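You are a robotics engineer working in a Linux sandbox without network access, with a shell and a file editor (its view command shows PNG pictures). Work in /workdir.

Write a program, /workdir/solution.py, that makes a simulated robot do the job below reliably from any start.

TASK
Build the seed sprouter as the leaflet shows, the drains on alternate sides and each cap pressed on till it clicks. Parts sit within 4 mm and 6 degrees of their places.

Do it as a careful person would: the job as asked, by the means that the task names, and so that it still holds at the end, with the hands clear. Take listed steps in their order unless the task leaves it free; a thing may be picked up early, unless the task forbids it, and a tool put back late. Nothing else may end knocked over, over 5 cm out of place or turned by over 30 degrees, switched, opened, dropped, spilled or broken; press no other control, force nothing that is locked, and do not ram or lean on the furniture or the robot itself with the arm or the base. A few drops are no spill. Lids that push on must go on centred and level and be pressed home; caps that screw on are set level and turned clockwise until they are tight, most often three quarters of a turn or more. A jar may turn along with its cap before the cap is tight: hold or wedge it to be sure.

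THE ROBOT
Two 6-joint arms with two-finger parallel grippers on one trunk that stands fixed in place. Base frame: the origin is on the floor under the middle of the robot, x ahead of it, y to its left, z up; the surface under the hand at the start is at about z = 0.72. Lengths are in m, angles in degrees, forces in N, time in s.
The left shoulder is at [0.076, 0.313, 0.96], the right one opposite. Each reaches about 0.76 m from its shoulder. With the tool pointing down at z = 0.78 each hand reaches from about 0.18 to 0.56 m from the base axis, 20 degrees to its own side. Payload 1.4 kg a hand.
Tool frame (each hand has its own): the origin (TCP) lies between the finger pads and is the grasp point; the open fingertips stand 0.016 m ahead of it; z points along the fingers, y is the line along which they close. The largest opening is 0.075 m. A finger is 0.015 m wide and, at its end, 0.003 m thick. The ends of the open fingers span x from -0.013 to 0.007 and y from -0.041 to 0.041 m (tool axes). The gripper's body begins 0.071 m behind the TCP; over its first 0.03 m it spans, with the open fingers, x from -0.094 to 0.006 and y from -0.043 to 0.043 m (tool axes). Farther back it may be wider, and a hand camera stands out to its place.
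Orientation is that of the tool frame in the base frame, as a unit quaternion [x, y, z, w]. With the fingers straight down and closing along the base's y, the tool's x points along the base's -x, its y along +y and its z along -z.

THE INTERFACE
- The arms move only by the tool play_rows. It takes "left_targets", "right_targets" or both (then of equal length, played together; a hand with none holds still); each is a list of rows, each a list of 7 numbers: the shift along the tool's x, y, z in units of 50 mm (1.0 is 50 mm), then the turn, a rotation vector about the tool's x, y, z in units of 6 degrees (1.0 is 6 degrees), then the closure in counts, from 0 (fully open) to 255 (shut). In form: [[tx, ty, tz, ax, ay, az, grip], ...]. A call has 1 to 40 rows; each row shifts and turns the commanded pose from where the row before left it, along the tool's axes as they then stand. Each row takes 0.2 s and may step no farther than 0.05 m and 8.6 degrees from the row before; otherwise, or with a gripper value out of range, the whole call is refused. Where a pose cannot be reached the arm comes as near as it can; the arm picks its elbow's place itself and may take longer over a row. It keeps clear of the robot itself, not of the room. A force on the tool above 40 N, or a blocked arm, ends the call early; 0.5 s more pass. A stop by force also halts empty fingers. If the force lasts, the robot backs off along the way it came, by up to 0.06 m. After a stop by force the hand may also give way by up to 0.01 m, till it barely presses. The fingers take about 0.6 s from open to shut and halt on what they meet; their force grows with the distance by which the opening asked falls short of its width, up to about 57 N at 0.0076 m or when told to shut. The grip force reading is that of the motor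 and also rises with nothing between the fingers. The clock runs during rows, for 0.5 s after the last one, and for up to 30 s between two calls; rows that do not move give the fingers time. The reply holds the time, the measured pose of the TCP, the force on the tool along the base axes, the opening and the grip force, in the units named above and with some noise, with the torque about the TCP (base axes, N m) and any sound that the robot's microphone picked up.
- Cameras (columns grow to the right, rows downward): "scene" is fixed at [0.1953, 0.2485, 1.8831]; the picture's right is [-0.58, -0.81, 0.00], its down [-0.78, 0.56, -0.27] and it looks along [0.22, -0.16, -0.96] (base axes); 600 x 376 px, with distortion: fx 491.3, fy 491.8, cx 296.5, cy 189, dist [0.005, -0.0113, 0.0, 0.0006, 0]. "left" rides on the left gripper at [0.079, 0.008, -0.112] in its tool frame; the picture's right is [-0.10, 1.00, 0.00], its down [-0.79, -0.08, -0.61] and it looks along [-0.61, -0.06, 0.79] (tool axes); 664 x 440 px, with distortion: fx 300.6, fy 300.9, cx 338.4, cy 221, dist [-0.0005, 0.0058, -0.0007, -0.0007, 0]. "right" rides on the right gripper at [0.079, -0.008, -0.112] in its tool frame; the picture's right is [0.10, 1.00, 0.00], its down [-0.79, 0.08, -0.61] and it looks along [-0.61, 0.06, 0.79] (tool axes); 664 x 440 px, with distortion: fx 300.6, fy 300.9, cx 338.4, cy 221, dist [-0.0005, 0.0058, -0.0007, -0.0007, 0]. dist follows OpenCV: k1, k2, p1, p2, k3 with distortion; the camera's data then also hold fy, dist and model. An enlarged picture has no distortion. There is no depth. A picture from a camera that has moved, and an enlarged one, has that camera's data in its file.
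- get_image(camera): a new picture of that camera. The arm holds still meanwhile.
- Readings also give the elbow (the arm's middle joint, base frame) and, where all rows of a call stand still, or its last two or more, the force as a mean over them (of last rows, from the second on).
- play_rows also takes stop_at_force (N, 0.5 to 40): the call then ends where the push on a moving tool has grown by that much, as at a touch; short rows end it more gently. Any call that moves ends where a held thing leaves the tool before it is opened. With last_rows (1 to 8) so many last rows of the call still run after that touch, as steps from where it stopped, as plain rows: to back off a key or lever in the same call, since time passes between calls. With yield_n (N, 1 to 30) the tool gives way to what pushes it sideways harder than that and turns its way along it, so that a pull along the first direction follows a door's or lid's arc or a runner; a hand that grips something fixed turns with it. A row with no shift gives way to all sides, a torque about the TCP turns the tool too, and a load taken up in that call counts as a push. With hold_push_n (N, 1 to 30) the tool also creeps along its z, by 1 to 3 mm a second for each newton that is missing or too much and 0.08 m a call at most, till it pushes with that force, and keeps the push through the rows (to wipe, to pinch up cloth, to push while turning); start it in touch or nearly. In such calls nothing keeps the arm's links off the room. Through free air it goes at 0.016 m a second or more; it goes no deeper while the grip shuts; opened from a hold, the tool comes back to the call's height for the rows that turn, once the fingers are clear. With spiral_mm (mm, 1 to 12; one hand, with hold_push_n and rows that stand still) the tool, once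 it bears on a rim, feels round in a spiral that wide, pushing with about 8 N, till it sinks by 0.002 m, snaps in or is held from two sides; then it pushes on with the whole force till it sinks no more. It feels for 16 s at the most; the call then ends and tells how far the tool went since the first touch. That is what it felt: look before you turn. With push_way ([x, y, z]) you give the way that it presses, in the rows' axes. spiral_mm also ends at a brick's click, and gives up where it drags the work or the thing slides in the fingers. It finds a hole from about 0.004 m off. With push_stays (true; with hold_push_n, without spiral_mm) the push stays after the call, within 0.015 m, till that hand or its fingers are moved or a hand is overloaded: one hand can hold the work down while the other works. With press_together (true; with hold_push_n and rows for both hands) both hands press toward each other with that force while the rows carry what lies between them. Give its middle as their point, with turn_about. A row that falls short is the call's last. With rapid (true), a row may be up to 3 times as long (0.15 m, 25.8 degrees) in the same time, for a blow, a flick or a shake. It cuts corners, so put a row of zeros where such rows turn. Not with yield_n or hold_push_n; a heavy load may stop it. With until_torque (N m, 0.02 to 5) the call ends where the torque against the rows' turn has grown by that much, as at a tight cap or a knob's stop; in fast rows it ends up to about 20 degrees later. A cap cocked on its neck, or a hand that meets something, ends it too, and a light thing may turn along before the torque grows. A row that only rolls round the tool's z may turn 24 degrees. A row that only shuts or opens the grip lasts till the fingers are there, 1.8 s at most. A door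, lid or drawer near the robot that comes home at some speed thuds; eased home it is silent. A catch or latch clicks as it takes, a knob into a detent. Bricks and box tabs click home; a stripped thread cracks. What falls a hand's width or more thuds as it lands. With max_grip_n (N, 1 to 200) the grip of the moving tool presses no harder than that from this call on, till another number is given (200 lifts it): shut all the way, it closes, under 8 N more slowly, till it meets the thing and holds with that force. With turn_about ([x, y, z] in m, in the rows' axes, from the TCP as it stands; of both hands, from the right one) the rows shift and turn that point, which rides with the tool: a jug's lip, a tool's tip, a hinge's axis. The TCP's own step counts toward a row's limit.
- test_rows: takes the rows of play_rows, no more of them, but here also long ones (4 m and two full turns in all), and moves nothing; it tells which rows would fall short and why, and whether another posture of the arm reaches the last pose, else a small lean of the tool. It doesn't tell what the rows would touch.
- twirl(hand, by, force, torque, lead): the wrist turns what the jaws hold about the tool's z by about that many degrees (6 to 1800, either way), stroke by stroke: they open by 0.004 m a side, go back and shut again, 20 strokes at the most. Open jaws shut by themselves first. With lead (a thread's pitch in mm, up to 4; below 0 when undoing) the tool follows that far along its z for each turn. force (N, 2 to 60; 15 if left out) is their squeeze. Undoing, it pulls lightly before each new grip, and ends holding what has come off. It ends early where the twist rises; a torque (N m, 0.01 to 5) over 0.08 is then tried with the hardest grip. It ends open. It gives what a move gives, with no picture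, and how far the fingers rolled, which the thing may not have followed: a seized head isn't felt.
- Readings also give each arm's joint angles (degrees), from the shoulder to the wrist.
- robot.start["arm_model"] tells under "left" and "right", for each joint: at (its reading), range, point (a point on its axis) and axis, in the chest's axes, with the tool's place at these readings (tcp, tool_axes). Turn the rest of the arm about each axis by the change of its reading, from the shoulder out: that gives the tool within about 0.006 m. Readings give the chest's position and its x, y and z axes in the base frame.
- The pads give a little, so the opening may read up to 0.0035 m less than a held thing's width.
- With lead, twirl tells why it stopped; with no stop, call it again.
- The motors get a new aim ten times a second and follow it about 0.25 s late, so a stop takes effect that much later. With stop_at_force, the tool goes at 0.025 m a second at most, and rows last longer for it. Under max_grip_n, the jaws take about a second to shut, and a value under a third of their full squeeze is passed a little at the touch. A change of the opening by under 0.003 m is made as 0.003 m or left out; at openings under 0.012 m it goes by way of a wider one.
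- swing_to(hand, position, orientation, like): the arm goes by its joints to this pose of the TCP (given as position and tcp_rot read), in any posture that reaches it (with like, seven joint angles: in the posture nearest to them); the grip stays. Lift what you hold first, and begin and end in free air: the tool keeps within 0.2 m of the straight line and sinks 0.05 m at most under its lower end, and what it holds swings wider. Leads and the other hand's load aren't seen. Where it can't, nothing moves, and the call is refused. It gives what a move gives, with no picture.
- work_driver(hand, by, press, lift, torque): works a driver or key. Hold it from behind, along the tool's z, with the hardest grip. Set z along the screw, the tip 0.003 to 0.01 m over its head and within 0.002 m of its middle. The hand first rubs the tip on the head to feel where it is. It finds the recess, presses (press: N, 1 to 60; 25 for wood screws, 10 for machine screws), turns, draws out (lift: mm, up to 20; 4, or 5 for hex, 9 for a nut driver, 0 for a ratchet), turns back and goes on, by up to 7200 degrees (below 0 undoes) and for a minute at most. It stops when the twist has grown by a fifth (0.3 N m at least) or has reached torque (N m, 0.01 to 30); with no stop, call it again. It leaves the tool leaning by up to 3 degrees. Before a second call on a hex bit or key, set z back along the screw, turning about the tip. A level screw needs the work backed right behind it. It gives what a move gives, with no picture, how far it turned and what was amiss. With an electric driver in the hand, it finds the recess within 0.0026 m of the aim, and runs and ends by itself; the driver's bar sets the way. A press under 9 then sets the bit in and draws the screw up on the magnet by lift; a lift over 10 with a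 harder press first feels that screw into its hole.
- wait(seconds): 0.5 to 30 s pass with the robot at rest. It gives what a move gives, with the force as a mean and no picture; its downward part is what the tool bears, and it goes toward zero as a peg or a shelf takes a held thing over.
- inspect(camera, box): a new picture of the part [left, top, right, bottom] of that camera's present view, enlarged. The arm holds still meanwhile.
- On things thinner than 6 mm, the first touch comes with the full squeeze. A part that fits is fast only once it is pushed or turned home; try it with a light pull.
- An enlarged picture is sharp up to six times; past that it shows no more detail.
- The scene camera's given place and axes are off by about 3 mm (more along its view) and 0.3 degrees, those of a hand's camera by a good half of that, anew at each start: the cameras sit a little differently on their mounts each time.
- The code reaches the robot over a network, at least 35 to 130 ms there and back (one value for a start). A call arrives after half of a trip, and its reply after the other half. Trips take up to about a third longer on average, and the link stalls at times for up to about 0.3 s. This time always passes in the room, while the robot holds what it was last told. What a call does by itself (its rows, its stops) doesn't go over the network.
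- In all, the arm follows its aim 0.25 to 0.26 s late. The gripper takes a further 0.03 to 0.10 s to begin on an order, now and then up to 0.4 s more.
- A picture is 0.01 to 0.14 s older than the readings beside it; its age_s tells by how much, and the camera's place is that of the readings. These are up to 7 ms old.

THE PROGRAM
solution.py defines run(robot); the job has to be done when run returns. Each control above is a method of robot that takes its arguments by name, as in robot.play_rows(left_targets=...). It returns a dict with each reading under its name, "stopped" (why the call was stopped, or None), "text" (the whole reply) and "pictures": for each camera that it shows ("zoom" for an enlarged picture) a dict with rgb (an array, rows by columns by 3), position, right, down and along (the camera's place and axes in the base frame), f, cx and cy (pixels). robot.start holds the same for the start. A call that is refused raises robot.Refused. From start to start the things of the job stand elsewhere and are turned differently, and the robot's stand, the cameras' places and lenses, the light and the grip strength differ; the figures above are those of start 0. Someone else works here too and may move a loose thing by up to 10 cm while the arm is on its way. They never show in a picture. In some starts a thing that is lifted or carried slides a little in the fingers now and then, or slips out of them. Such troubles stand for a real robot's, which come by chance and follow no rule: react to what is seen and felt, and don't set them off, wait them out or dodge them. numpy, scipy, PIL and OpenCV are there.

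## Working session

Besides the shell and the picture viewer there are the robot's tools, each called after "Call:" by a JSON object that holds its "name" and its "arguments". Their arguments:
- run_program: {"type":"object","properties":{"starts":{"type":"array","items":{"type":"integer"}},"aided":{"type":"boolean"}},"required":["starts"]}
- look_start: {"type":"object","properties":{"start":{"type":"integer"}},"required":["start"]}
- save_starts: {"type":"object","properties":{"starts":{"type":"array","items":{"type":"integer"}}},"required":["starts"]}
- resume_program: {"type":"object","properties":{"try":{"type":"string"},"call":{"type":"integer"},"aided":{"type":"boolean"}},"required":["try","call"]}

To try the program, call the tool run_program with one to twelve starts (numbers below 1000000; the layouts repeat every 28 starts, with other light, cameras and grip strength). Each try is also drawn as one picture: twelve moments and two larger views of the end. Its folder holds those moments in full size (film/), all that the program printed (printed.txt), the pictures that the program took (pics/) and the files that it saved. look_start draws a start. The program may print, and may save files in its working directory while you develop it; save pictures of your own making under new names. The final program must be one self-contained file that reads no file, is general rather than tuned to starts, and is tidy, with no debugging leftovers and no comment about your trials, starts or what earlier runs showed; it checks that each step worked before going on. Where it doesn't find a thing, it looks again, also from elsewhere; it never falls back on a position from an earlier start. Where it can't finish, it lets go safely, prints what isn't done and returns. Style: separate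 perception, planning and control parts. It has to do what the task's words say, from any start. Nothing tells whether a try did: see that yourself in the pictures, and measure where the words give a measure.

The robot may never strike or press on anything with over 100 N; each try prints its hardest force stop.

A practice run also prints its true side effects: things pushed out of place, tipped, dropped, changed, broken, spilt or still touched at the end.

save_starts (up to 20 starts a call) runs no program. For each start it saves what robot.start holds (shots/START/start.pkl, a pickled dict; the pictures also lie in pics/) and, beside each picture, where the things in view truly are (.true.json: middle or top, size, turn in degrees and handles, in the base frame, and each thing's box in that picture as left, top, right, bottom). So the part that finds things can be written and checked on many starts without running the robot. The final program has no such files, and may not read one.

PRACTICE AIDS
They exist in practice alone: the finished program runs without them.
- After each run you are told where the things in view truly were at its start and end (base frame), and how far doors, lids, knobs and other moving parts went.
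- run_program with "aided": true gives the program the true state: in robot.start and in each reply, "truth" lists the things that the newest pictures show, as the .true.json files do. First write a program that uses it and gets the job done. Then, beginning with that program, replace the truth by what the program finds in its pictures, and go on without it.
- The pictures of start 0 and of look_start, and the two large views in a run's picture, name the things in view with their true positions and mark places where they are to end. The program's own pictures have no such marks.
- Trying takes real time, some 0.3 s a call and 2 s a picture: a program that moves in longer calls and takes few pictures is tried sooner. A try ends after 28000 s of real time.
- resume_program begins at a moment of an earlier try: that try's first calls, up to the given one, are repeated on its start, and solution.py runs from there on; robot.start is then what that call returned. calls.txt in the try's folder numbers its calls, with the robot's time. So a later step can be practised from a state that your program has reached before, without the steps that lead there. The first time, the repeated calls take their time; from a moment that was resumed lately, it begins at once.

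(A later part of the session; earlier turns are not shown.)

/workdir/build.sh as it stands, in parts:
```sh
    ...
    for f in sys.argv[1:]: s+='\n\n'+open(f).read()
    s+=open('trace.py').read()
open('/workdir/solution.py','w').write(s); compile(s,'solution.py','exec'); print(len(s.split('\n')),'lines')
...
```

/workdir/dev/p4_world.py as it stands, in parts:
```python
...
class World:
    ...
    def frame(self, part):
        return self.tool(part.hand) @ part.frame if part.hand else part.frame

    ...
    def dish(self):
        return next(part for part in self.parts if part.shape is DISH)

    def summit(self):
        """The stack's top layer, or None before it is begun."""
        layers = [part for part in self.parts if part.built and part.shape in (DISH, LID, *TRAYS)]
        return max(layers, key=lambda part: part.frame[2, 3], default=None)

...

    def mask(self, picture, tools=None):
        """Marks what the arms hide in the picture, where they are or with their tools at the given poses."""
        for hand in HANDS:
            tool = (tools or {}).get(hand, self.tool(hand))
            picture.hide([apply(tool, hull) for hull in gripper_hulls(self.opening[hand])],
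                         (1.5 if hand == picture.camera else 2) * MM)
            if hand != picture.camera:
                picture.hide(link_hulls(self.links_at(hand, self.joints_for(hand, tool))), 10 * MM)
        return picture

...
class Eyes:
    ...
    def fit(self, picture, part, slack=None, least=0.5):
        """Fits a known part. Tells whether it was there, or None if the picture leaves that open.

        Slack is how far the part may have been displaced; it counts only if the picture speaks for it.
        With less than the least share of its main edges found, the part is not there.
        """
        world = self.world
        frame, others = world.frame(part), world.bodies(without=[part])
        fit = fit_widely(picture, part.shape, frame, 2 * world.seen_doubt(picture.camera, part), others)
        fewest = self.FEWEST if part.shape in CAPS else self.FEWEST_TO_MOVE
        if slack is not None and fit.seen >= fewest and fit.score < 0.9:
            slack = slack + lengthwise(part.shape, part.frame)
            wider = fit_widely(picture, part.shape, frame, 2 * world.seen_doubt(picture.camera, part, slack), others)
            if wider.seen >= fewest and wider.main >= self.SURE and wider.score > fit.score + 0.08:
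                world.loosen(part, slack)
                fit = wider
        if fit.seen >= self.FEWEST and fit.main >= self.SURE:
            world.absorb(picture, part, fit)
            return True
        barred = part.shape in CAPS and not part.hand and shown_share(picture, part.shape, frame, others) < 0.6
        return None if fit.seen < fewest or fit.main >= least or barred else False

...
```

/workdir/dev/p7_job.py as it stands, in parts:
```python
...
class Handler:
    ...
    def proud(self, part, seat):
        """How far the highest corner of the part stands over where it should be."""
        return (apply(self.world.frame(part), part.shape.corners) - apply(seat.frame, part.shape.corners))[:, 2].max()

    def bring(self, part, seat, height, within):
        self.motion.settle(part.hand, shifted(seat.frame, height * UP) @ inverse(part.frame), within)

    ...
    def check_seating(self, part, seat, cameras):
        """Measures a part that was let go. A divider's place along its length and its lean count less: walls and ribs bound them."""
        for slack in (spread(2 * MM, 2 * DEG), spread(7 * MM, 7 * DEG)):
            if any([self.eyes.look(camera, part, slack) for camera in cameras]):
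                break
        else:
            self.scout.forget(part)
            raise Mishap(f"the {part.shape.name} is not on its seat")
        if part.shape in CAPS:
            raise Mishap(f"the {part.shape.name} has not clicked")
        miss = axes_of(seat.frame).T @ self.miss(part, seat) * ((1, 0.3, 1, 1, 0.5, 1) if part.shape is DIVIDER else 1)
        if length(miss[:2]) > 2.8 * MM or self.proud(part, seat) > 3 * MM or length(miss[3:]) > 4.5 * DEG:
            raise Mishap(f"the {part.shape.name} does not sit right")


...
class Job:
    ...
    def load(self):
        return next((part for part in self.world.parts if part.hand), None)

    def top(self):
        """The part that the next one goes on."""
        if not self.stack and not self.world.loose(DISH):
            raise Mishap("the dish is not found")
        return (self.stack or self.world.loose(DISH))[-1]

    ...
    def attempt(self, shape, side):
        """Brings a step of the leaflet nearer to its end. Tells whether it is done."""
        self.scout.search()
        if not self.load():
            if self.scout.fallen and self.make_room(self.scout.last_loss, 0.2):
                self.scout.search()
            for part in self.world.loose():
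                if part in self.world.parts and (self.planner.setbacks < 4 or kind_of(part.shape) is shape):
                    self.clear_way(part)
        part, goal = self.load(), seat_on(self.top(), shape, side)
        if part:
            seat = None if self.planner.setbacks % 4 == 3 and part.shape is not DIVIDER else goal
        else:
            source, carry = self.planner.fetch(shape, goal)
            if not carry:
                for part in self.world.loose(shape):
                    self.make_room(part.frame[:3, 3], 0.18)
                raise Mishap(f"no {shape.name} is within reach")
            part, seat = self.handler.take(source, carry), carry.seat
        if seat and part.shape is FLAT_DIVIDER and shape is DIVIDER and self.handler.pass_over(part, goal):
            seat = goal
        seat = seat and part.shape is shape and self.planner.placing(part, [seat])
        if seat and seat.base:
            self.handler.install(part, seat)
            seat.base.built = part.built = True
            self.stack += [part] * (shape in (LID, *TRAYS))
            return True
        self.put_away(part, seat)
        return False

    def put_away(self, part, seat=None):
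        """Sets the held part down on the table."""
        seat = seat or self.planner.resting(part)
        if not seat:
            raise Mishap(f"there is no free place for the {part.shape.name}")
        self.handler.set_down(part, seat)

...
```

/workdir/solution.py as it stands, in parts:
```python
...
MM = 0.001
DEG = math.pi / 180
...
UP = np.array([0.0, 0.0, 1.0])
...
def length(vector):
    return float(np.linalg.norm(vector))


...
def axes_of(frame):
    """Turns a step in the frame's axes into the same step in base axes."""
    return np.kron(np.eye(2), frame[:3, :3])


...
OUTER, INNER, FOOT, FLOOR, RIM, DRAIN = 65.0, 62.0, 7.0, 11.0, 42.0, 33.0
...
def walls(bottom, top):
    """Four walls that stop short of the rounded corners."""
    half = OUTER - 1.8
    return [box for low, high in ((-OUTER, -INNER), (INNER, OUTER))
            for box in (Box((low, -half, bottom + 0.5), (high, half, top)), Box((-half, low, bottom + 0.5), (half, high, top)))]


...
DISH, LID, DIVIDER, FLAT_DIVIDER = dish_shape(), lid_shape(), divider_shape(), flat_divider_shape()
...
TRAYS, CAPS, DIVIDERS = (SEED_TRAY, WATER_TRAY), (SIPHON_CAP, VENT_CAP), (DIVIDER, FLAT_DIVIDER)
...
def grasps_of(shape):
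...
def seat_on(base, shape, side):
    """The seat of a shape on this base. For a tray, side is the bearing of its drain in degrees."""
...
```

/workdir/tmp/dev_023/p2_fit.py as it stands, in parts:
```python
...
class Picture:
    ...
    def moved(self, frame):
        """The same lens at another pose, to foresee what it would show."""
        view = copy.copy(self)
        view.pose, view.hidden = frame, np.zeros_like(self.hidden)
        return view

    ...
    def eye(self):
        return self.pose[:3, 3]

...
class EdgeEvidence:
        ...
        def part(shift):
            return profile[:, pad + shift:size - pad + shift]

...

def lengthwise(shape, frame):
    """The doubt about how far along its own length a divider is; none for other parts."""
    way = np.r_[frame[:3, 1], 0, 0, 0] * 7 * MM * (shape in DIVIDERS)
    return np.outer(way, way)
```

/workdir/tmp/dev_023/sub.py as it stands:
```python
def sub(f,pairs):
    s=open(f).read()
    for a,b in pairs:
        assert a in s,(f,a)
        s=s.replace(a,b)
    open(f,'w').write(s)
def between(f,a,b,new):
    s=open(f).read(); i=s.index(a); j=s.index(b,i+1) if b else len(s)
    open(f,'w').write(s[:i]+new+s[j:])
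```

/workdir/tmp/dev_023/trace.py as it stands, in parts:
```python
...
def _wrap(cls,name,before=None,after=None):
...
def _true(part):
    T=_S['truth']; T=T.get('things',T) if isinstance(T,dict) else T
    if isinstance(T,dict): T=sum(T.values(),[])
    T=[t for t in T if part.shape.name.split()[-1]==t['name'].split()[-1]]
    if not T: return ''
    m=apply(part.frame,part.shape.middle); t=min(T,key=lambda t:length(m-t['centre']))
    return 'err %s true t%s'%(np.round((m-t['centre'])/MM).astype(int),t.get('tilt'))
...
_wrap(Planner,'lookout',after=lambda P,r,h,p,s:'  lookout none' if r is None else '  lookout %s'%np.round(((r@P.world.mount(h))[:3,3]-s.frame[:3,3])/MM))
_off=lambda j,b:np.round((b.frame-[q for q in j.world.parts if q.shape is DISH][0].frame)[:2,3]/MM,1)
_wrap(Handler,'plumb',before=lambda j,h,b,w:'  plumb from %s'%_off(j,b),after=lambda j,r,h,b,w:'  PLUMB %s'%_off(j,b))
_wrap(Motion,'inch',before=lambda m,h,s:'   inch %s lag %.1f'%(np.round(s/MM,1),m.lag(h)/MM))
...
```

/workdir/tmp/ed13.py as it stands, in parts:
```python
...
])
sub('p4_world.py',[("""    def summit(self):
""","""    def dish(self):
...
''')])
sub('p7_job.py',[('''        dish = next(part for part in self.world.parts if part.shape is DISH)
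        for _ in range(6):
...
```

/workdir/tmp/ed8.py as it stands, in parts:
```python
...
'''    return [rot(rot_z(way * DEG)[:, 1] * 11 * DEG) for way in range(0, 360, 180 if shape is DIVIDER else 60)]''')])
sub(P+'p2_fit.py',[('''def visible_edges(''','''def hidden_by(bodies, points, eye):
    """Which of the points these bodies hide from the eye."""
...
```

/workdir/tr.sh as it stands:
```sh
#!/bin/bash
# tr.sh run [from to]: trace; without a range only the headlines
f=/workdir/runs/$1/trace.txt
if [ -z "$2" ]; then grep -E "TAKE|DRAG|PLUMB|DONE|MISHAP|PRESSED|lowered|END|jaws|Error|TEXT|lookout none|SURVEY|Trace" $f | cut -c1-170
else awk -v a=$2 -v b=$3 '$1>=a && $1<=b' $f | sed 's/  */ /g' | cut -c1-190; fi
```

```bash
cd /workdir && ./tr.sh 025_start19 455 468 | cut -c1-160; echo ....; ./tr.sh 025_start19 505 592 | grep -v "loosen\|inch\|pushed\|bring" | cut -c1-150 | awk '{k=$1" "$5" "$6" "$7; if (c[k]++<2) print}' | head -150
```

```text
 455 508.9 play r 2 d=5.0 g255 (421.6 95.9 159.2) F [1.2, -0.4, 4.4] o=1.9 
 455 508.9 inch [-0. -0. -5.] lag 2.2
 456 509.9 play r 2 d=5.0 g255 (422.2 95.3 153.9) F [-0.1, -0.8, 1.1] o=1.9 
 456 509.9 inch [-0. -0. -5.] lag 1.9
 457 510.9 play r 2 d=5.0 g255 (422.1 95.5 147.7) F [-0.4, 0.9, 0.8] o=1.9 
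 457 510.9 inch [-0. -0. -5.] lag 0.7
 458 511.9 play r 2 d=5.0 g255 (422.0 95.5 142.3) F [-0.6, -0.6, 0.9] o=1.9 
 458 511.9 inch [-0. -0. -2.] lag 0.3
 459 512.9 play r 2 d=2.0 g255 (422.0 95.7 140.7) F [0.2, 0.0, 3.0] o=1.9 
 459 512.9 inch [-0. -0. -2.] lag 0.7
 460 513.8 play r 2 d=2.0 g255 (422.0 95.7 140.4) F [-0.6, 0.4, 3.8] o=1.9 
 460 513.8 lowered [0.0 0.3 -1.0|0.1 -0.1 0.2] lag 2.4
 461 513.8 fit r x1.2 seed tray n145 m0.80 0.84 r0.67 s0.78 [-0.6 0.8 -0.9|-0.1 0.0 -0.2] sd [1.0 1.0 1.0|0.4 0.4 0.4]
 461 513.8 fit r x1.2 seed tray n145 m0.80 0.85 r0.67 s0.78 [-0.6 0.8 -0.9|-0.1 0.0 -0.2] sd [4.4 4.4 1.0|0.4 0.4 2.9]
 462 513.8 fit l x3.3 seed tray n142 m0.94 0.75 r0.49 s0.78 [0.3 0.6 -0.4|-0.1 -0.0 -0.2] sd [0.4 0.4 0.4|0.2 0.2 0.2]
 462 513.8 fit l x3.3 seed tray n142 m0.95 0.74 r0.49 s0.78 [0.3 0.9 -0.2|-0.0 -0.0 -0.2] sd [4.3 4.3 0.5|0.3 0.3 2.8]
 462 513.8 fit l x3.3 divider n64 m0.91 0.73 r0.00 s0.85 [0.1 0.3 -0.2|-0.3 -0.1 -0.1] sd [0.6 0.7 0.6|0.6 0.4 0.5]
 462 513.8 fit l x3.3 divider n52 m0.84 0.26 r0.00 s0.64 [-1.7 -0.2 -0.4|-0.3 2.9 -0.4] sd [4.2 0.9 4.3|0.8 7.0 0.8]
 462 513.8 fit l x3.3 divider n59 m0.89 0.30 r0.00 s0.69 [1.0 0.1 -0.2|-0.4 1.4 0.3] sd [4.2 0.9 4.3|0.8 7.0 0.8]
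 462 513.8 fit l x3.3 divider n62 m0.91 0.46 r0.00 s0.76 [-0.2 -0.0 -0.3|-0.4 0.7 0.1] sd [4.2 0.9 4.3|0.8 7.0 0.8]
 462 513.8 fit l x3.3 divider n64 m0.91 0.00 r0.00 s0.91 [0.0 0.0 -0.3|-0.4 -0.1 -0.0] sd [4.2 0.9 4.3|0.8 7.0 0.8]
 462 513.8 fit l x3.3 divider n58 m0.89 0.75 r0.00 s0.84 [-2.4 0.3 -0.1|-0.6 -1.4 0.4] sd [4.2 0.9 4.3|0.8 7.0 0.8]
 462 513.8 fit l x3.3 divider n58 m0.89 0.75 r0.00 s0.84 [5.3 0.3 -0.1|-0.6 -2.2 0.3] sd [4.2 0.9 4.3|0.8 7.0 0.8]
 462 513.8 fit l x3.3 divider n58 m0.70 0.14 r0.00 s0.51 [-2.1 -0.1 -0.6|-0.4 -2.7 -0.3] sd [4.2 0.9 4.3|0.8 7.0 0.8]
 462 513.8 let go at [0.9 -0.1 -0.8|0.1 -0.2 0.3]
 463 516.1 play r 2 d=0.0 g207 (422.2 95.6 141.0) F [0.7, 1.7, 1.2] o=14.1 
 463 516.1 loosen divider 1.0
 464 518.1 play r 7 d=63.0 g207 (422.2 96.5 198.9) F [-0.6, -1.6, -2.3] o=14.1 
 465 518.1 fit l x3.4 seed tray n167 m0.95 0.77 r0.50 s0.79 [0.4 0.7 -0.3|-0.0 -0.0 -0.1] sd [0.4 0.4 0.4|0.2 0.2 0.2]
 465 518.1 fit l x3.4 seed tray n167 m0.94 0.76 r0.50 s0.79 [0.3 0.9 -0.1|0.0 0.0 -0.1] sd [4.3 4.3 0.5|0.3 0.3 2.8]
 466 518.1 fit l x5.7 divider n88 m0.96 0.95 r0.00 s0.95 [-0.0 -0.0 0.2|-1.9 0.0 -0.2] sd [1.5 1.6 1.5|1.5 1.5 1.5]
 467 518.1 fit r x2.6 divider n84 m0.94 0.36 r0.00 s0.75 [-0.4 1.0 1.4|0.7 0.3 -0.2] sd [1.7 2.0 1.7|1.5 0.9 1.2]
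 467 518.1 fit r x2.6 divider n72 m0.97 0.77 r0.00 s0.90 [0.1 1.8 3.1|3.2 1.5 -0.2] sd [4.0 3.4 3.3|3.2 3.0 3.1]
 467 518.1 fit r x2.6 divider n80 m0.94 0.42 r0.00 s0.77 [-1.7 1.1 3.0|1.2 0.0 -0.3] sd [4.0 3.4 3.3|3.2 3.0 3.1]
 467 518.1 fit r x2.6 divider n84 m0.95 0.45 r0.00 s0.78 [-0.3 1.1 3.5|1.5 1.0 -0.2] sd [4.0 3.4 3.3|3.2 3.0 3.1]
 467 518.1 fit r x2.6 divider n86 m0.97 0.47 r0.00 s0.81 [-1.0 1.2 3.1|1.5 1.9 -0.1] sd [4.0 3.4 3.3|3.2 3.0 3.1]
 467 518.1 fit r x2.6 divider n82 m0.98 0.59 r0.00 s0.85 [0.7 1.1 4.3|1.4 0.1 -0.2] sd [4.0 3.4 3.3|3.2 3.0 3.1]
 467 518.1 fit r x2.6 divider n74 m0.96 0.91 r0.00 s0.94 [-2.3 1.9 2.8|3.2 1.7 -0.1] sd [4.0 3.4 3.3|3.2 3.0 3.1]
 467 518.1 fit r x2.6 divider n68 m0.95 0.90 r0.00 s0.93 [-2.8 1.9 2.4|3.2 1.8 -0.1] sd [4.0 3.4 3.3|3.2 3.0 3.1]
 467 518.1 loosen divider 7.3
 467 518.1 MISHAP the divider does not sit right
 467 518.1 TAKE divider (414,103,118.6 y90.1 t2.7) left lean 10 cost 1.5 
 468 523.5 play r 18 d=466.0 g207 (281.0 -337.7 270.2) F [-0.8, 1.5, -0.9] o=14.1 
....
 505 565.6 play l 2 d=0.0 g255 (423.4 101.5 145.8) F [1.7, -0.4, 5.6] o=3.4 
 506 567.8 play l 8 d=70.0 g255 (423.4 101.8 213.2) F [0.2, -0.2, -1.4] o=1.9 
 507 567.8 fit l x2.1 divider n32 m0.97 0.96 r0.00 s0.97 [1.4 -0.0 0.7|-0.0 0.4 0.0] sd [5.8 1.2 4.2|0.8 3.8 1.2]
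 507 567.8 held off plan [-1.0 -0.1 -0.2|0.0 1.0 -0.1]
 507 567.8 INSTALL divider on (423,101,108.6 y-90.0 t0.1)
 508 569.3 play l 4 d=6.9 g255 (421.1 98.6 211.2) F [-4.1, 1.7, -0.8] o=1.9 
 509 569.3 fit l x2.4 divider n32 m0.98 0.94 r0.00 s0.97 [-0.1 -0.0 0.8|-0.1 -0.2 -0.0] sd [1.2 0.6 2.9|0.7 1.8 0.5]
 509 569.3 lookout [-128. -249. 206.]
 510 571.6 play r 2 d=0.0 g255 (280.6 -337.9 270.1) F [-0.7, 0.0, -1.3] o=0.0 
 511 574.6 play r 12 d=310.7 g255 (402.8 -67.8 290.0) F [-0.1, -0.4, -0.3] o=0.0 
 512 574.6 fit r x3.0 seed tray n130 m0.54 0.34 r0.62 s0.51 [5.4 -1.7 5.3|0.3 -1.2 -0.4] sd [3.0 2.6 2.5|0.6 0.6 0.6]
 512 574.6 fit r x3.0 seed tray n130 m0.95 0.81 r0.93 s0.91 [4.3 -4.4 7.4|0.1 0.1 1.1] sd [5.2 5.0 2.5|0.6 0.6 2.9]
 513 576.7 play l 6 d=6.1 g255 (423.6 97.0 206.5) F [1.7, -1.0, 1.1] o=1.9 
 514 576.7 fit l x1.7 seed tray n144 m0.92 0.90 r0.83 s0.89 [1.0 -1.9 6.8|0.2 -0.0 -0.4] sd [3.1 2.8 2.0|0.6 0.6 0.8]
 514 576.7 fit l x1.7 seed tray n144 m0.92 0.90 r0.84 s0.90 [1.0 -1.8 6.8|0.2 -0.0 -0.4] sd [5.2 5.1 2.0|0.6 0.6 2.9]
 515 576.7 fit r x2.6 seed tray n129 m0.95 0.77 r0.95 s0.90 [-0.2 -0.7 0.3|-0.2 0.1 0.0] sd [0.7 0.9 0.7|0.3 0.3 0.3]
 515 576.7 fit r x2.6 divider n61 m0.77 0.69 r0.00 s0.74 [-0.1 0.5 0.7|1.1 0.3 -0.1] sd [1.1 0.9 2.8|0.7 1.4 0.5]
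 515 576.7 fit r x2.6 divider n61 m0.63 0.37 r0.00 s0.54 [-0.6 0.9 0.7|1.3 3.4 0.2] sd [4.3 1.0 5.1|0.9 7.1 0.8]
 515 576.7 fit r x2.6 divider n62 m0.66 0.42 r0.00 s0.58 [0.2 0.9 0.7|1.5 2.3 -0.0] sd [4.3 1.0 5.1|0.9 7.1 0.8]
 515 576.7 fit r x2.6 divider n62 m0.70 0.39 r0.00 s0.60 [0.9 0.4 0.8|1.9 -1.7 -0.3] sd [4.3 1.0 5.1|0.9 7.1 0.8]
 516 579.1 play l 5 d=10.1 g255 (428.1 93.8 198.0) F [0.4, 0.9, 1.5] o=1.9 
 517 580.9 play l 6 d=2.3 g255 (425.3 93.6 194.8) F [6.1, -3.1, 0.9] o=1.9 
 518 580.9 fit l x1.6 seed tray n142 m0.92 0.91 r0.81 s0.89 [-0.0 -0.5 1.7|0.1 0.0 -0.1] sd [1.0 1.0 1.0|0.5 0.4 0.4]
 518 580.9 fit l x1.6 seed tray n142 m0.93 0.91 r0.81 s0.89 [-0.0 -0.5 1.7|0.1 0.0 -0.1] sd [4.4 4.4 1.0|0.5 0.4 2.9]
 519 580.9 fit r x2.8 seed tray n145 m0.95 0.77 r0.94 s0.90 [-0.1 -0.4 0.2|-0.1 0.1 0.0] sd [0.6 0.7 0.6|0.3 0.3 0.3]
 519 580.9 fit r x2.8 divider n62 m0.74 0.74 r0.00 s0.74 [-0.3 -0.1 -0.4|0.4 0.1 0.1] sd [0.7 0.8 0.8|0.7 0.5 0.4]
 519 580.9 fit r x2.8 divider n61 m0.50 0.40 r0.00 s0.47 [2.0 0.1 -0.2|-0.1 2.1 0.0] sd [4.2 0.9 4.3|0.9 7.0 0.7]
 519 580.9 fit r x2.8 divider n61 m0.52 0.51 r0.00 s0.52 [0.3 -0.1 0.2|-0.5 2.4 0.6] sd [4.2 0.9 4.3|0.9 7.0 0.7]
 519 580.9 fit r x2.8 divider n60 m0.65 0.86 r0.00 s0.72 [-0.3 -0.3 0.5|-0.7 0.3 0.0] sd [4.2 0.9 4.3|0.9 7.0 0.7]
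 519 580.9 fit r x2.8 divider n60 m0.66 0.86 r0.00 s0.72 [7.3 -0.3 0.5|-0.6 -0.6 0.1] sd [4.2 0.9 4.3|0.9 7.0 0.7]
 519 580.9 fit r x2.8 divider n62 m0.56 0.37 r0.00 s0.50 [5.6 -0.3 0.6|-0.3 -1.1 -0.4] sd [4.2 0.9 4.3|0.9 7.0 0.7]
 520 583.6 play l 6 d=6.5 g255 (425.4 94.0 188.3) F [-2.5, 1.4, -0.9] o=1.9 
 521 585.4 play l 6 d=0.7 g255 (426.5 93.7 188.2) F [0.2, 0.2, -1.6] o=1.9 
 522 585.4 fit l x1.5 seed tray n141 m0.92 0.92 r0.83 s0.89 [0.4 0.7 0.0|0.1 0.0 0.1] sd [0.8 0.8 0.8|0.4 0.3 0.3]
 522 585.4 fit l x1.5 seed tray n140 m0.92 0.92 r0.82 s0.89 [0.4 0.7 0.0|0.1 0.0 0.1] sd [4.3 4.3 0.8|0.4 0.4 2.8]
 523 585.4 fit r x2.9 seed tray n143 m0.95 0.79 r0.93 s0.90 [-0.1 -0.2 0.3|-0.1 0.1 0.0] sd [0.6 0.7 0.6|0.3 0.3 0.3]
 523 585.4 fit r x2.9 divider n61 m0.77 0.60 r0.00 s0.71 [-0.0 0.2 0.3|0.9 0.0 -0.0] sd [0.6 0.7 0.7|0.6 0.4 0.4]
 523 585.4 fit r x2.9 divider n61 m0.58 0.39 r0.00 s0.52 [1.8 0.8 0.2|1.6 2.6 -0.1] sd [4.2 0.8 4.3|0.9 7.0 0.7]
 523 585.4 fit r x2.9 divider n62 m0.71 0.46 r0.00 s0.63 [-2.4 0.9 0.2|1.9 -1.6 0.1] sd [4.2 0.8 4.3|0.9 7.0 0.7]
 523 585.4 fit r x2.9 divider n62 m0.71 0.44 r0.00 s0.62 [5.2 0.8 0.3|1.8 -2.4 0.1] sd [4.2 0.8 4.3|0.9 7.0 0.7]
 524 587.8 play l 5 d=10.2 g255 (426.4 94.0 179.4) F [2.5, -1.5, 0.6] o=1.9 
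 525 589.6 play l 6 d=1.6 g255 (427.1 95.2 178.7) F [-1.6, 0.0, 0.0] o=1.9 
 526 589.6 fit l x1.5 seed tray n138 m0.92 0.90 r0.81 s0.89 [0.3 0.4 0.2|0.1 0.1 0.1] sd [0.9 0.9 0.9|0.4 0.4 0.3]
 526 589.6 fit l x1.5 seed tray n138 m0.92 0.90 r0.81 s0.89 [0.3 0.4 0.2|0.1 0.1 0.1] sd [4.3 4.3 0.9|0.4 0.4 2.8]
 527 589.6 fit r x2.9 seed tray n145 m0.95 0.81 r0.89 s0.90 [-0.0 -0.2 0.1|-0.1 0.0 -0.0] sd [0.5 0.6 0.5|0.3 0.3 0.3]
 527 589.6 fit r x2.9 seed tray n145 m0.95 0.79 r0.88 s0.89 [-0.0 -0.3 0.1|-0.1 0.0 -0.0] sd [4.3 4.3 0.5|0.3 0.3 2.8]
 527 589.6 fit r x2.9 divider n62 m0.81 0.80 r0.00 s0.81 [0.2 0.6 -0.3|1.7 -0.1 -0.2] sd [0.8 0.8 0.8|0.8 0.5 0.6]
 527 589.6 fit r x2.9 divider n62 m0.63 0.45 r0.00 s0.57 [3.2 0.7 -0.4|1.7 2.4 -0.3] sd [4.2 0.9 4.3|1.0 7.0 0.8]
 527 589.6 fit r x2.9 divider n63 m0.83 0.84 r0.00 s0.83 [-7.4 0.7 -0.4|2.0 0.7 -0.3] sd [4.2 0.9 4.3|1.0 7.0 0.8]
 527 589.6 fit r x2.9 divider n63 m0.83 0.83 r0.00 s0.83 [0.2 0.7 -0.3|2.1 -0.1 -0.3] sd [4.2 0.9 4.3|1.0 7.0 0.8]
 527 589.6 LOWER from [0.4 0.1 26.4|0.2 -0.0 -0.1] in hand (-1,0,-696.7 y-3.7 t178.3)
 528 591.5 play l 2 d=5.0 g255 (426.5 94.9 173.4) F [0.8, 0.3, 1.4] o=1.9 
 529 592.5 play l 2 d=5.0 g255 (427.1 95.6 168.7) F [-0.6, -1.4, 0.7] o=1.9 
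 530 593.5 play l 2 d=5.0 g255 (426.9 95.3 164.2) F [1.1, -1.2, 1.2] o=1.9 
 531 594.5 play l 2 d=5.0 g255 (427.2 94.9 159.2) F [0.1, -0.2, 0.4] o=1.9 
 532 595.4 play l 2 d=5.0 g255 (426.4 94.7 153.5) F [-2.2, 0.4, 0.2] o=1.9 
 533 596.4 play l 2 d=2.6 g255 (427.1 94.9 151.7) F [3.2, -0.8, 7.1] o=1.9 
 534 597.4 play l 2 d=2.0 g255 (427.0 95.0 151.3) F [4.3, -1.8, 9.9] o=1.9 
 534 597.4 lowered [0.8 0.1 -0.0|-0.1 -0.1 -0.2] lag 2.3
 535 597.4 fit l x1.3 seed tray n133 m0.92 0.90 r0.70 s0.86 [-0.1 -0.3 0.2|0.0 -0.0 -0.1] sd [1.2 1.2 1.1|0.4 0.4 0.4]
 535 597.4 fit l x1.3 seed tray n133 m0.92 0.90 r0.70 s0.86 [-0.1 -0.3 0.1|0.0 -0.0 -0.1] sd [4.4 4.4 1.1|0.5 0.4 2.9]
 536 597.4 fit r x2.9 seed tray n142 m0.94 0.78 r0.65 s0.83 [0.0 -0.3 -0.2|-0.2 -0.1 0.0] sd [0.6 0.6 0.5|0.2 0.3 0.3]
 536 597.4 fit r x2.9 seed tray n142 m0.95 0.75 r0.66 s0.83 [-0.0 -0.4 -0.1|-0.2 -0.1 0.0] sd [4.3 4.3 0.6|0.3 0.3 2.8]
 536 597.4 fit r x2.9 divider n61 m0.95 0.87 r0.00 s0.92 [-0.2 0.5 -0.4|1.4 -0.0 0.1] sd [0.8 0.8 0.8|0.8 0.5 0.5]
 536 597.4 let go at [1.0 0.4 -0.3|0.3 -0.0 -0.1]
 537 600.0 play l 2 d=0.0 g207 (426.6 94.8 152.4) F [-0.5, 0.1, 0.0] o=14.1 
 538 602.0 play l 7 d=63.4 g207 (427.6 93.9 209.6) F [-4.2, 2.8, -1.7] o=14.1 
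 539 602.0 fit r x2.9 seed tray n166 m0.96 0.78 r0.73 s0.86 [0.0 -0.1 0.1|-0.0 0.0 0.0] sd [0.5 0.5 0.5|0.2 0.2 0.2]
 539 602.0 fit r x2.9 seed tray n166 m0.96 0.78 r0.73 s0.86 [0.0 -0.1 0.1|-0.0 0.0 0.0] sd [4.3 4.3 0.5|0.3 0.3 2.8]
 540 602.0 fit r x4.8 divider n88 m0.93 0.84 r0.00 s0.90 [-0.6 -0.8 0.3|0.4 0.2 0.1] sd [1.6 1.6 1.6|1.6 1.5 1.5]
 540 602.0 fit r x4.8 divider n76 m0.98 0.60 r0.00 s0.85 [-3.5 0.2 0.4|3.4 -0.2 -0.4] sd [4.0 3.2 3.2|3.2 3.2 3.2]
 540 602.0 fit r x4.8 divider n84 m0.97 0.74 r0.00 s0.89 [-5.1 0.4 0.2|3.5 -1.2 -1.7] sd [4.0 3.2 3.2|3.2 3.2 3.2]
 540 602.0 fit r x4.8 divider n84 m0.98 0.90 r0.00 s0.96 [-0.1 -0.3 0.8|3.6 0.3 0.2] sd [4.0 3.2 3.2|3.2 3.2 3.2]
 540 602.0 fit r x4.8 divider n88 m0.99 0.99 r0.00 s0.99 [-1.0 -0.1 0.7|3.5 0.2 0.1] sd [4.0 3.2 3.2|3.2 3.2 3.2]
 540 602.0 fit r x4.8 divider n78 m0.99 0.80 r0.00 s0.93 [1.7 -0.5 1.0|3.6 -0.2 -0.4] sd [4.0 3.2 3.2|3.2 3.2 3.2]
 540 602.0 fit r x4.8 divider n72 m0.99 0.76 r0.00 s0.91 [0.3 -0.4 0.9|3.6 0.4 0.3] sd [4.0 3.2 3.2|3.2 3.2 3.2]
 541 602.0 fit l x1.9 divider n83 m0.97 0.93 r0.00 s0.96 [-0.1 -2.5 -0.1|-2.7 0.1 -0.1] sd [3.2 2.9 2.4|1.5 1.9 2.5]
 541 602.0 DONE divider rel [0.3 0.1 -0.0|1.8 0.0 -0.2] at (428,96,120.7 y-89.3 t1.6)
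 541 602.0 TAKE siphon cap (634,185,-0.0 y0.0 t0.0) left lean 30 cost 2.8 
 542 606.8 play r 12 d=309.9 g255 (288.4 -338.1 272.9) F [3.1, 0.5, 2.2] o=0.0 
 543 608.0 play l 2 d=0.0 g139 (427.1 94.0 209.5) F [1.7, -0.7, 0.3] o=33.8 
 544 611.3 play l 12 d=221.5 g139 (628.0 184.4 100.2) F [-4.0, 0.2, 0.5] o=33.8 
 545 611.3 fit l x4.8 siphon cap n86 m0.89 0.00 r0.00 s0.89 [0.7 -0.7 0.6|-0.1 -0.1 0.0] sd [2.3 2.2 2.0|0.6 0.6 0.6]
 545 611.3 fit l x4.8 siphon cap n86 m0.89 0.00 r0.00 s0.89 [0.8 -0.8 0.4|-0.1 -0.0 0.0] sd [4.8 4.8 2.0|0.6 0.6 0.6]
 546 613.6 play l 8 d=45.0 g139 (631.2 184.7 55.1) F [-5.2, 0.9, 0.7] o=33.8 
 547 613.6 fit l x4.4 siphon cap n86 m0.90 0.00 r0.00 s0.90 [-0.2 0.6 -0.1|-0.0 -0.1 -0.0] sd [1.4 1.2 1.5|0.5 0.5 0.6]
 547 613.6 fit l x4.4 siphon cap n86 m0.90 0.00 r0.00 s0.90 [-0.3 0.6 -0.1|-0.0 -0.1 -0.0] sd [4.5 4.4 1.5|0.5 0.6 0.6]
 547 613.6 vague siphon cap 0.9
 548 615.8 play l 7 d=30.2 g139 (629.2 185.9 24.5) F [-3.2, 0.8, 1.3] o=33.8 
 549 615.8 fit l x4.2 siphon cap n86 m0.91 0.00 r0.00 s0.91 [0.3 0.8 -0.4|0.0 0.1 0.0] sd [1.3 1.1 1.2|0.5 0.5 0.6]
 550 617.2 play l 2 d=0.0 g255 (630.2 185.5 24.7) F [-5.2, 0.0, 0.9] o=17.9 
 551 619.3 play l 8 d=70.0 g255 (630.6 184.7 90.6) F [-1.7, 0.9, -0.9] o=17.9 
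 552 619.3 fit l x4.0 siphon cap n54 m0.93 0.00 r0.00 s0.93 [0.5 -0.2 0.2|0.1 -0.2 -0.0] sd [1.8 0.8 1.6|0.8 1.5 0.8]
 552 619.3 held off plan [-0.7 -0.0 0.1|-0.0 -0.1 0.0]
 552 619.3 INSTALL siphon cap on (427,96,109.7 y-89.1 t0.1)
 553 623.0 play l 13 d=260.2 g255 (419.6 68.7 200.8) F [3.4, -2.6, 0.6] o=17.9 
 554 623.0 fit l x4.2 siphon cap n54 m0.96 0.00 r0.00 s0.96 [-0.2 0.1 0.1|0.1 0.0 -0.0] sd [1.1 0.8 0.8|0.8 1.1 0.8]
 554 623.0 lookout [-142. -241. 196.]
 555 628.6 play r 20 d=298.4 g255 (289.7 -52.3 284.4) F [-1.3, -1.7, -2.0] o=0.0 
 556 628.6 fit r x3.1 seed tray n162 m0.93 0.83 r0.59 s0.82 [-0.3 1.3 3.7|-0.0 0.2 0.3] sd [3.2 3.1 2.8|0.6 0.6 0.6]
 556 628.6 fit r x3.1 seed tray n162 m0.93 0.83 r0.59 s0.82 [-0.4 1.3 3.8|-0.0 0.2 0.3] sd [5.3 5.3 2.9|0.6 0.6 2.9]
 557 630.7 play l 6 d=6.0 g255 (424.9 61.2 204.6) F [-0.1, 0.0, 0.8] o=17.9 
 558 630.7 fit l x1.6 seed tray n113 m0.94 0.90 r0.73 s0.88 [0.7 -1.3 5.5|0.1 -0.2 -0.2] sd [2.4 2.4 2.0|0.6 0.6 0.6]
 558 630.7 fit l x1.6 seed tray n113 m0.94 0.90 r0.73 s0.88 [0.7 -1.3 5.5|0.1 -0.2 -0.2] sd [4.9 4.9 2.0|0.6 0.6 2.9]
 559 630.7 fit r x6.0 siphon cap n43 m0.88 0.00 r0.00 s0.88 [0.5 -0.5 0.1|-0.0 0.0 0.0] sd [1.2 1.2 1.1|0.9 1.0 0.9]
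 559 630.7 fit r x6.0 siphon cap n43 m0.88 0.00 r0.00 s0.88 [0.5 -0.5 0.1|-0.1 -0.1 0.0] sd [4.2 2.6 4.4|3.6 6.3 1.0]
 560 632.9 play l 6 d=28.2 g255 (422.9 62.8 175.7) F [-0.1, 0.5, 1.8] o=17.9 
 561 632.9 fit l x1.5 seed tray n132 m0.94 0.90 r0.75 s0.88 [0.4 0.4 0.8|-0.0 -0.1 0.0] sd [1.2 1.2 1.2|0.4 0.4 0.4]
 561 632.9 fit l x1.5 seed tray n132 m0.94 0.90 r0.75 s0.88 [0.4 0.4 0.8|-0.0 -0.1 0.0] sd [4.4 4.4 1.2|0.5 0.4 2.9]
 562 632.9 fit r x6.0 siphon cap n42 m0.89 0.00 r0.00 s0.89 [0.2 -0.3 0.2|0.1 0.1 -0.0] sd [0.9 1.0 0.9|0.8 1.0 0.8]
 562 632.9 fit r x6.0 siphon cap n42 m0.87 0.00 r0.00 s0.87 [0.1 -0.4 0.3|0.2 0.3 -0.0] sd [4.1 2.5 4.3|3.6 6.3 1.0]
 563 635.0 play l 5 d=9.0 g255 (423.6 63.5 166.8) F [-0.6, 0.2, 2.4] o=17.9 
 564 635.0 fit l x1.4 seed tray n131 m0.88 0.96 r0.70 s0.86 [0.3 0.2 0.2|-0.0 -0.0 0.0] sd [0.8 0.8 0.8|0.4 0.3 0.4]
 564 635.0 fit l x1.4 seed tray n131 m0.88 0.95 r0.70 s0.85 [0.3 0.2 0.2|-0.0 -0.0 0.0] sd [4.3 4.3 0.8|0.4 0.4 2.9]
 565 635.0 fit r x6.0 siphon cap n37 m0.82 0.00 r0.00 s0.82 [-0.2 -0.3 0.2|0.1 0.2 -0.0] sd [0.9 1.0 0.9|0.8 0.9 0.8]
 565 635.0 fit r x6.0 siphon cap n37 m0.82 0.00 r0.00 s0.82 [-0.3 -0.3 0.2|0.4 0.7 -0.0] sd [4.1 2.5 4.3|3.6 6.2 1.0]
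 565 635.0 LOWER from [-0.0 -0.4 15.9|0.1 -0.0 0.0] in hand (7,-0,-698.9 y15.1 t150.0)
 566 636.5 play l 2 d=2.5 g255 (423.9 63.5 164.2) F [0.4, -0.8, 1.3] o=17.9 
 567 637.4 play l 2 d=2.5 g255 (423.6 63.2 161.3) F [-0.2, -0.1, 1.5] o=17.9 
 568 638.4 play l 2 d=2.5 g255 (423.1 62.8 158.9) F [-0.6, 0.4, 2.3] o=17.9 
 569 639.4 play l 2 d=2.5 g255 (422.6 63.2 156.7) F [2.0, -1.2, 0.4] o=17.9 
 570 640.4 play l 2 d=2.5 g255 (422.9 63.3 154.4) F [-1.0, 0.4, 1.6] o=17.9 
 571 641.4 play l 2 d=2.5 g255 (424.0 63.8 152.2) F [0.3, -0.2, 3.3] o=17.9 
 572 642.3 play l 2 d=2.2 g255 (424.1 62.4 151.9) F [-0.8, 0.6, 5.0] o=17.9 
 572 642.3 lowered [0.5 -1.0 1.5|0.0 -0.2 0.0] lag 2.4
 573 643.5 play l 3 d=13.3 g255 (423.4 62.6 151.4) F [2.8, -1.6, 8.3] o=17.9 
 574 644.7 play l 3 d=8.9 g255 (422.6 62.5 150.5) F [-2.4, 2.9, 10.1] o=17.9 
 575 645.9 play l 3 d=9.1 g255 (422.7 64.2 148.4) F [-0.4, 0.6, 17.1] o=17.9 
 575 645.9 TEXT heard: snap
 576 648.0 play l 6 d=31.4 g255 (425.7 62.5 150.7) F [0.1, -0.7, 6.7] o=17.9 
 576 648.0 PRESSED clicked True
 576 648.0 plumb from [ 5.7 -4.6]
 577 648.0 fit r x3.1 seed tray n123 m0.92 0.79 r0.56 s0.80 [2.5 -2.5 0.1|-0.1 0.2 0.3] sd [2.3 2.4 1.0|0.4 0.4 0.8]
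 577 648.0 fit r x3.1 seed tray n123 m0.92 0.79 r0.56 s0.80 [2.5 -2.5 0.1|-0.1 0.2 0.3] sd [4.8 4.9 1.0|0.4 0.4 2.9]
 578 649.2 play l 2 d=3.0 g255 (426.1 63.3 150.6) F [1.3, -1.2, 6.5] o=17.9 
 579 649.2 fit r x3.1 seed tray n123 m0.91 0.81 r0.52 s0.79 [0.1 -0.2 0.2|-0.1 0.1 0.1] sd [2.3 2.3 0.8|0.3 0.3 0.8]
 579 649.2 fit r x3.1 seed tray n123 m0.91 0.81 r0.54 s0.79 [0.1 -0.2 0.2|-0.1 0.1 0.1] sd [4.8 4.8 0.8|0.4 0.4 2.9]
 580 650.4 play l 2 d=3.0 g255 (425.8 63.0 150.7) F [1.8, -1.5, 4.9] o=17.9 
 581 650.4 fit r x3.1 seed tray n123 m0.92 0.81 r0.54 s0.79 [-0.1 -0.1 0.1|-0.1 0.1 0.0] sd [2.3 2.3 0.7|0.3 0.3 0.8]
 581 650.4 fit r x3.1 seed tray n123 m0.92 0.81 r0.54 s0.79 [-0.1 -0.1 0.1|-0.1 0.1 0.0] sd [4.8 4.8 0.8|0.4 0.4 2.9]
 582 651.7 play l 2 d=3.0 g255 (424.0 63.5 151.3) F [3.1, -1.1, 2.0] o=17.9 
 583 651.7 fit r x3.1 seed tray n124 m0.91 0.82 r0.58 s0.81 [-1.3 0.7 0.2|-0.3 -0.3 -0.0] sd [2.3 2.3 0.7|0.3 0.3 0.8]
 583 651.7 fit r x3.1 seed tray n124 m0.91 0.82 r0.58 s0.80 [-1.3 0.7 0.2|-0.3 -0.3 -0.1] sd [4.8 4.8 0.8|0.4 0.4 2.9]
 584 652.9 play l 2 d=3.0 g255 (421.4 66.0 151.2) F [2.8, -2.0, 1.8] o=17.9 
 585 652.9 fit r x3.1 seed tray n124 m0.91 0.82 r0.56 s0.80 [-3.2 2.0 -0.4|-0.6 -0.1 0.1] sd [2.3 2.3 0.7|0.3 0.3 0.8]
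 585 652.9 fit r x3.1 seed tray n124 m0.91 0.82 r0.56 s0.80 [-3.2 2.0 -0.4|-0.6 -0.1 0.1] sd [4.8 4.8 0.8|0.4 0.4 2.9]
 586 654.1 play l 2 d=3.0 g255 (419.4 67.8 150.4) F [3.2, -2.8, 1.6] o=17.9 
 587 654.1 fit r x3.1 seed tray n125 m0.90 0.80 r0.58 s0.80 [-2.6 1.4 -0.6|-0.4 0.3 0.4] sd [2.3 2.3 0.7|0.3 0.3 0.8]
 587 654.1 fit r x3.1 seed tray n125 m0.90 0.80 r0.58 s0.79 [-2.6 1.4 -0.5|-0.4 0.3 0.4] sd [4.8 4.8 0.8|0.4 0.4 2.9]
 588 655.4 play l 2 d=2.6 g255 (415.6 71.9 147.9) F [4.0, -2.5, -1.6] o=17.9 
```

```bash
cd /workdir && cat > tmp/ed14.py <<'EOF'
from sub import *
between('p2_fit.py','\n\ndef lengthwise(',None,'')
sub('p4_world.py',[("slack = slack + lengthwise(part.shape, part.frame)","slack = world.lengthwise(part, slack) if part.shape in DIVIDERS else slack"),
('''    def mask(self, picture, tools=None):
''','''    def lengthwise(self, divider, slack):
        """The slack made wider along a divider's length, or made nil that way if it stands between the top tray's walls."""
        way, tray = np.r_[divider.frame[:3, 1], 0, 0, 0], self.summit()
        if tray and length((self.frame(divider) - tray.frame)[:3, 3] - FLOOR * MM * UP) < 28 * MM and divider.shape is DIVIDER:
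            across = np.eye(6) - np.outer(way, way)
            return across @ slack @ across
        return slack + np.outer(way, way) * (7 * MM) ** 2

    def mask(self, picture, tools=None):
''')])
sub('p7_job.py',[('''    def bring(self, part, seat, height, within):
''','''    def sits(self, part, seat):
        """Whether a part sits on the seat. A divider gets more leeway, since it may lean and its ends are hidden."""
        miss = axes_of(seat.frame).T @ self.miss(part, seat) * ((0.6, 0.2, 1, 1, 0.5, 1) if part.shape is DIVIDER else 1)
        return length(miss[:2]) < 2.8 * MM and abs(self.proud(part, seat)) < 4 * MM and length(miss[3:]) < 4.5 * DEG

    def bring(self, part, seat, height, within):
'''),
('''        """Measures a part that was let go. A divider's place along its length and its lean count less: walls and ribs bound them."""
''','''        """Measures a part that was let go, and makes sure that it sits right."""
'''),
('''        miss = axes_of(seat.frame).T @ self.miss(part, seat) * ((1, 0.3, 1, 1, 0.5, 1) if part.shape is DIVIDER else 1)
        if length(miss[:2]) > 2.8 * MM or self.proud(part, seat) > 3 * MM or length(miss[3:]) > 4.5 * DEG:
''','''        if not self.sits(part, seat):
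'''),
('''        part, goal = self.load(), seat_on(self.top(), shape, side)
        if part:
''','''        part, goal = self.load(), seat_on(self.top(), shape, side)
        for loose, turn in itertools.product(self.world.loose(shape), grasps_of(shape).turns):
            if shape not in CAPS and self.handler.sits(loose, goal.moved(turn)):
                return self.tick_off(loose)
        if part:
'''),
('''            seat.base.built = part.built = True
            self.stack += [part] * (shape in (LID, *TRAYS))
            return True
        self.put_away(part, seat)
        return False
''','''            return self.tick_off(part)
        self.put_away(part, seat)
        return False

    def tick_off(self, part):
        """Counts a part as built in."""
        self.top().built = part.built = True
        self.stack += [part] * (part.shape in (LID, *TRAYS))
        return True
''')])
sub('trace.py',[("after=lambda j,r,h,b,w:'  PLUMB %s'%_off(j,b))","after=lambda j,r,h,b,w:'  PLUMB %s %s'%(_off(j,b),_toff(j,b)))"),
("_off=lambda","""def _toff(j,b):
    T=_S['truth']; T=T.get('things',T) if isinstance(T,dict) else T
    if isinstance(T,dict): T=sum(T.values(),[])
    for t in T:
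        if t['name']=='white drip dish': _S['dish']=t
    return 'base %s dish %s'%(_true(b),_true(j.world.dish()))
_wrap(Job,'tick_off',before=lambda j,p:'  tick %s'%p.shape.name)
_off=lambda""")])
EOF
cd dev && PYTHONPATH=. python3 ../tmp/ed14.py && tail -5 p2_fit.py && cd .. && ./build.sh && grep -c _xrun solution.py
```

```text
        return fit_edges(picture, shape, guess, doubt, others)
    widest = doubt[:, :3] @ ways[:, -1] / math.sqrt(variances[-1])
    fits = [fit_edges(picture, shape, nudged(guess, share * widest), doubt - 0.85 * np.outer(widest, widest), others)
            for share in np.linspace(-2.1, 2.1, 7)]
    return max(fits, key=lambda fit: fit.score * min(fit.seen, 80, 0.8 * max(each.seen for each in fits)))
2553 lines
0
```

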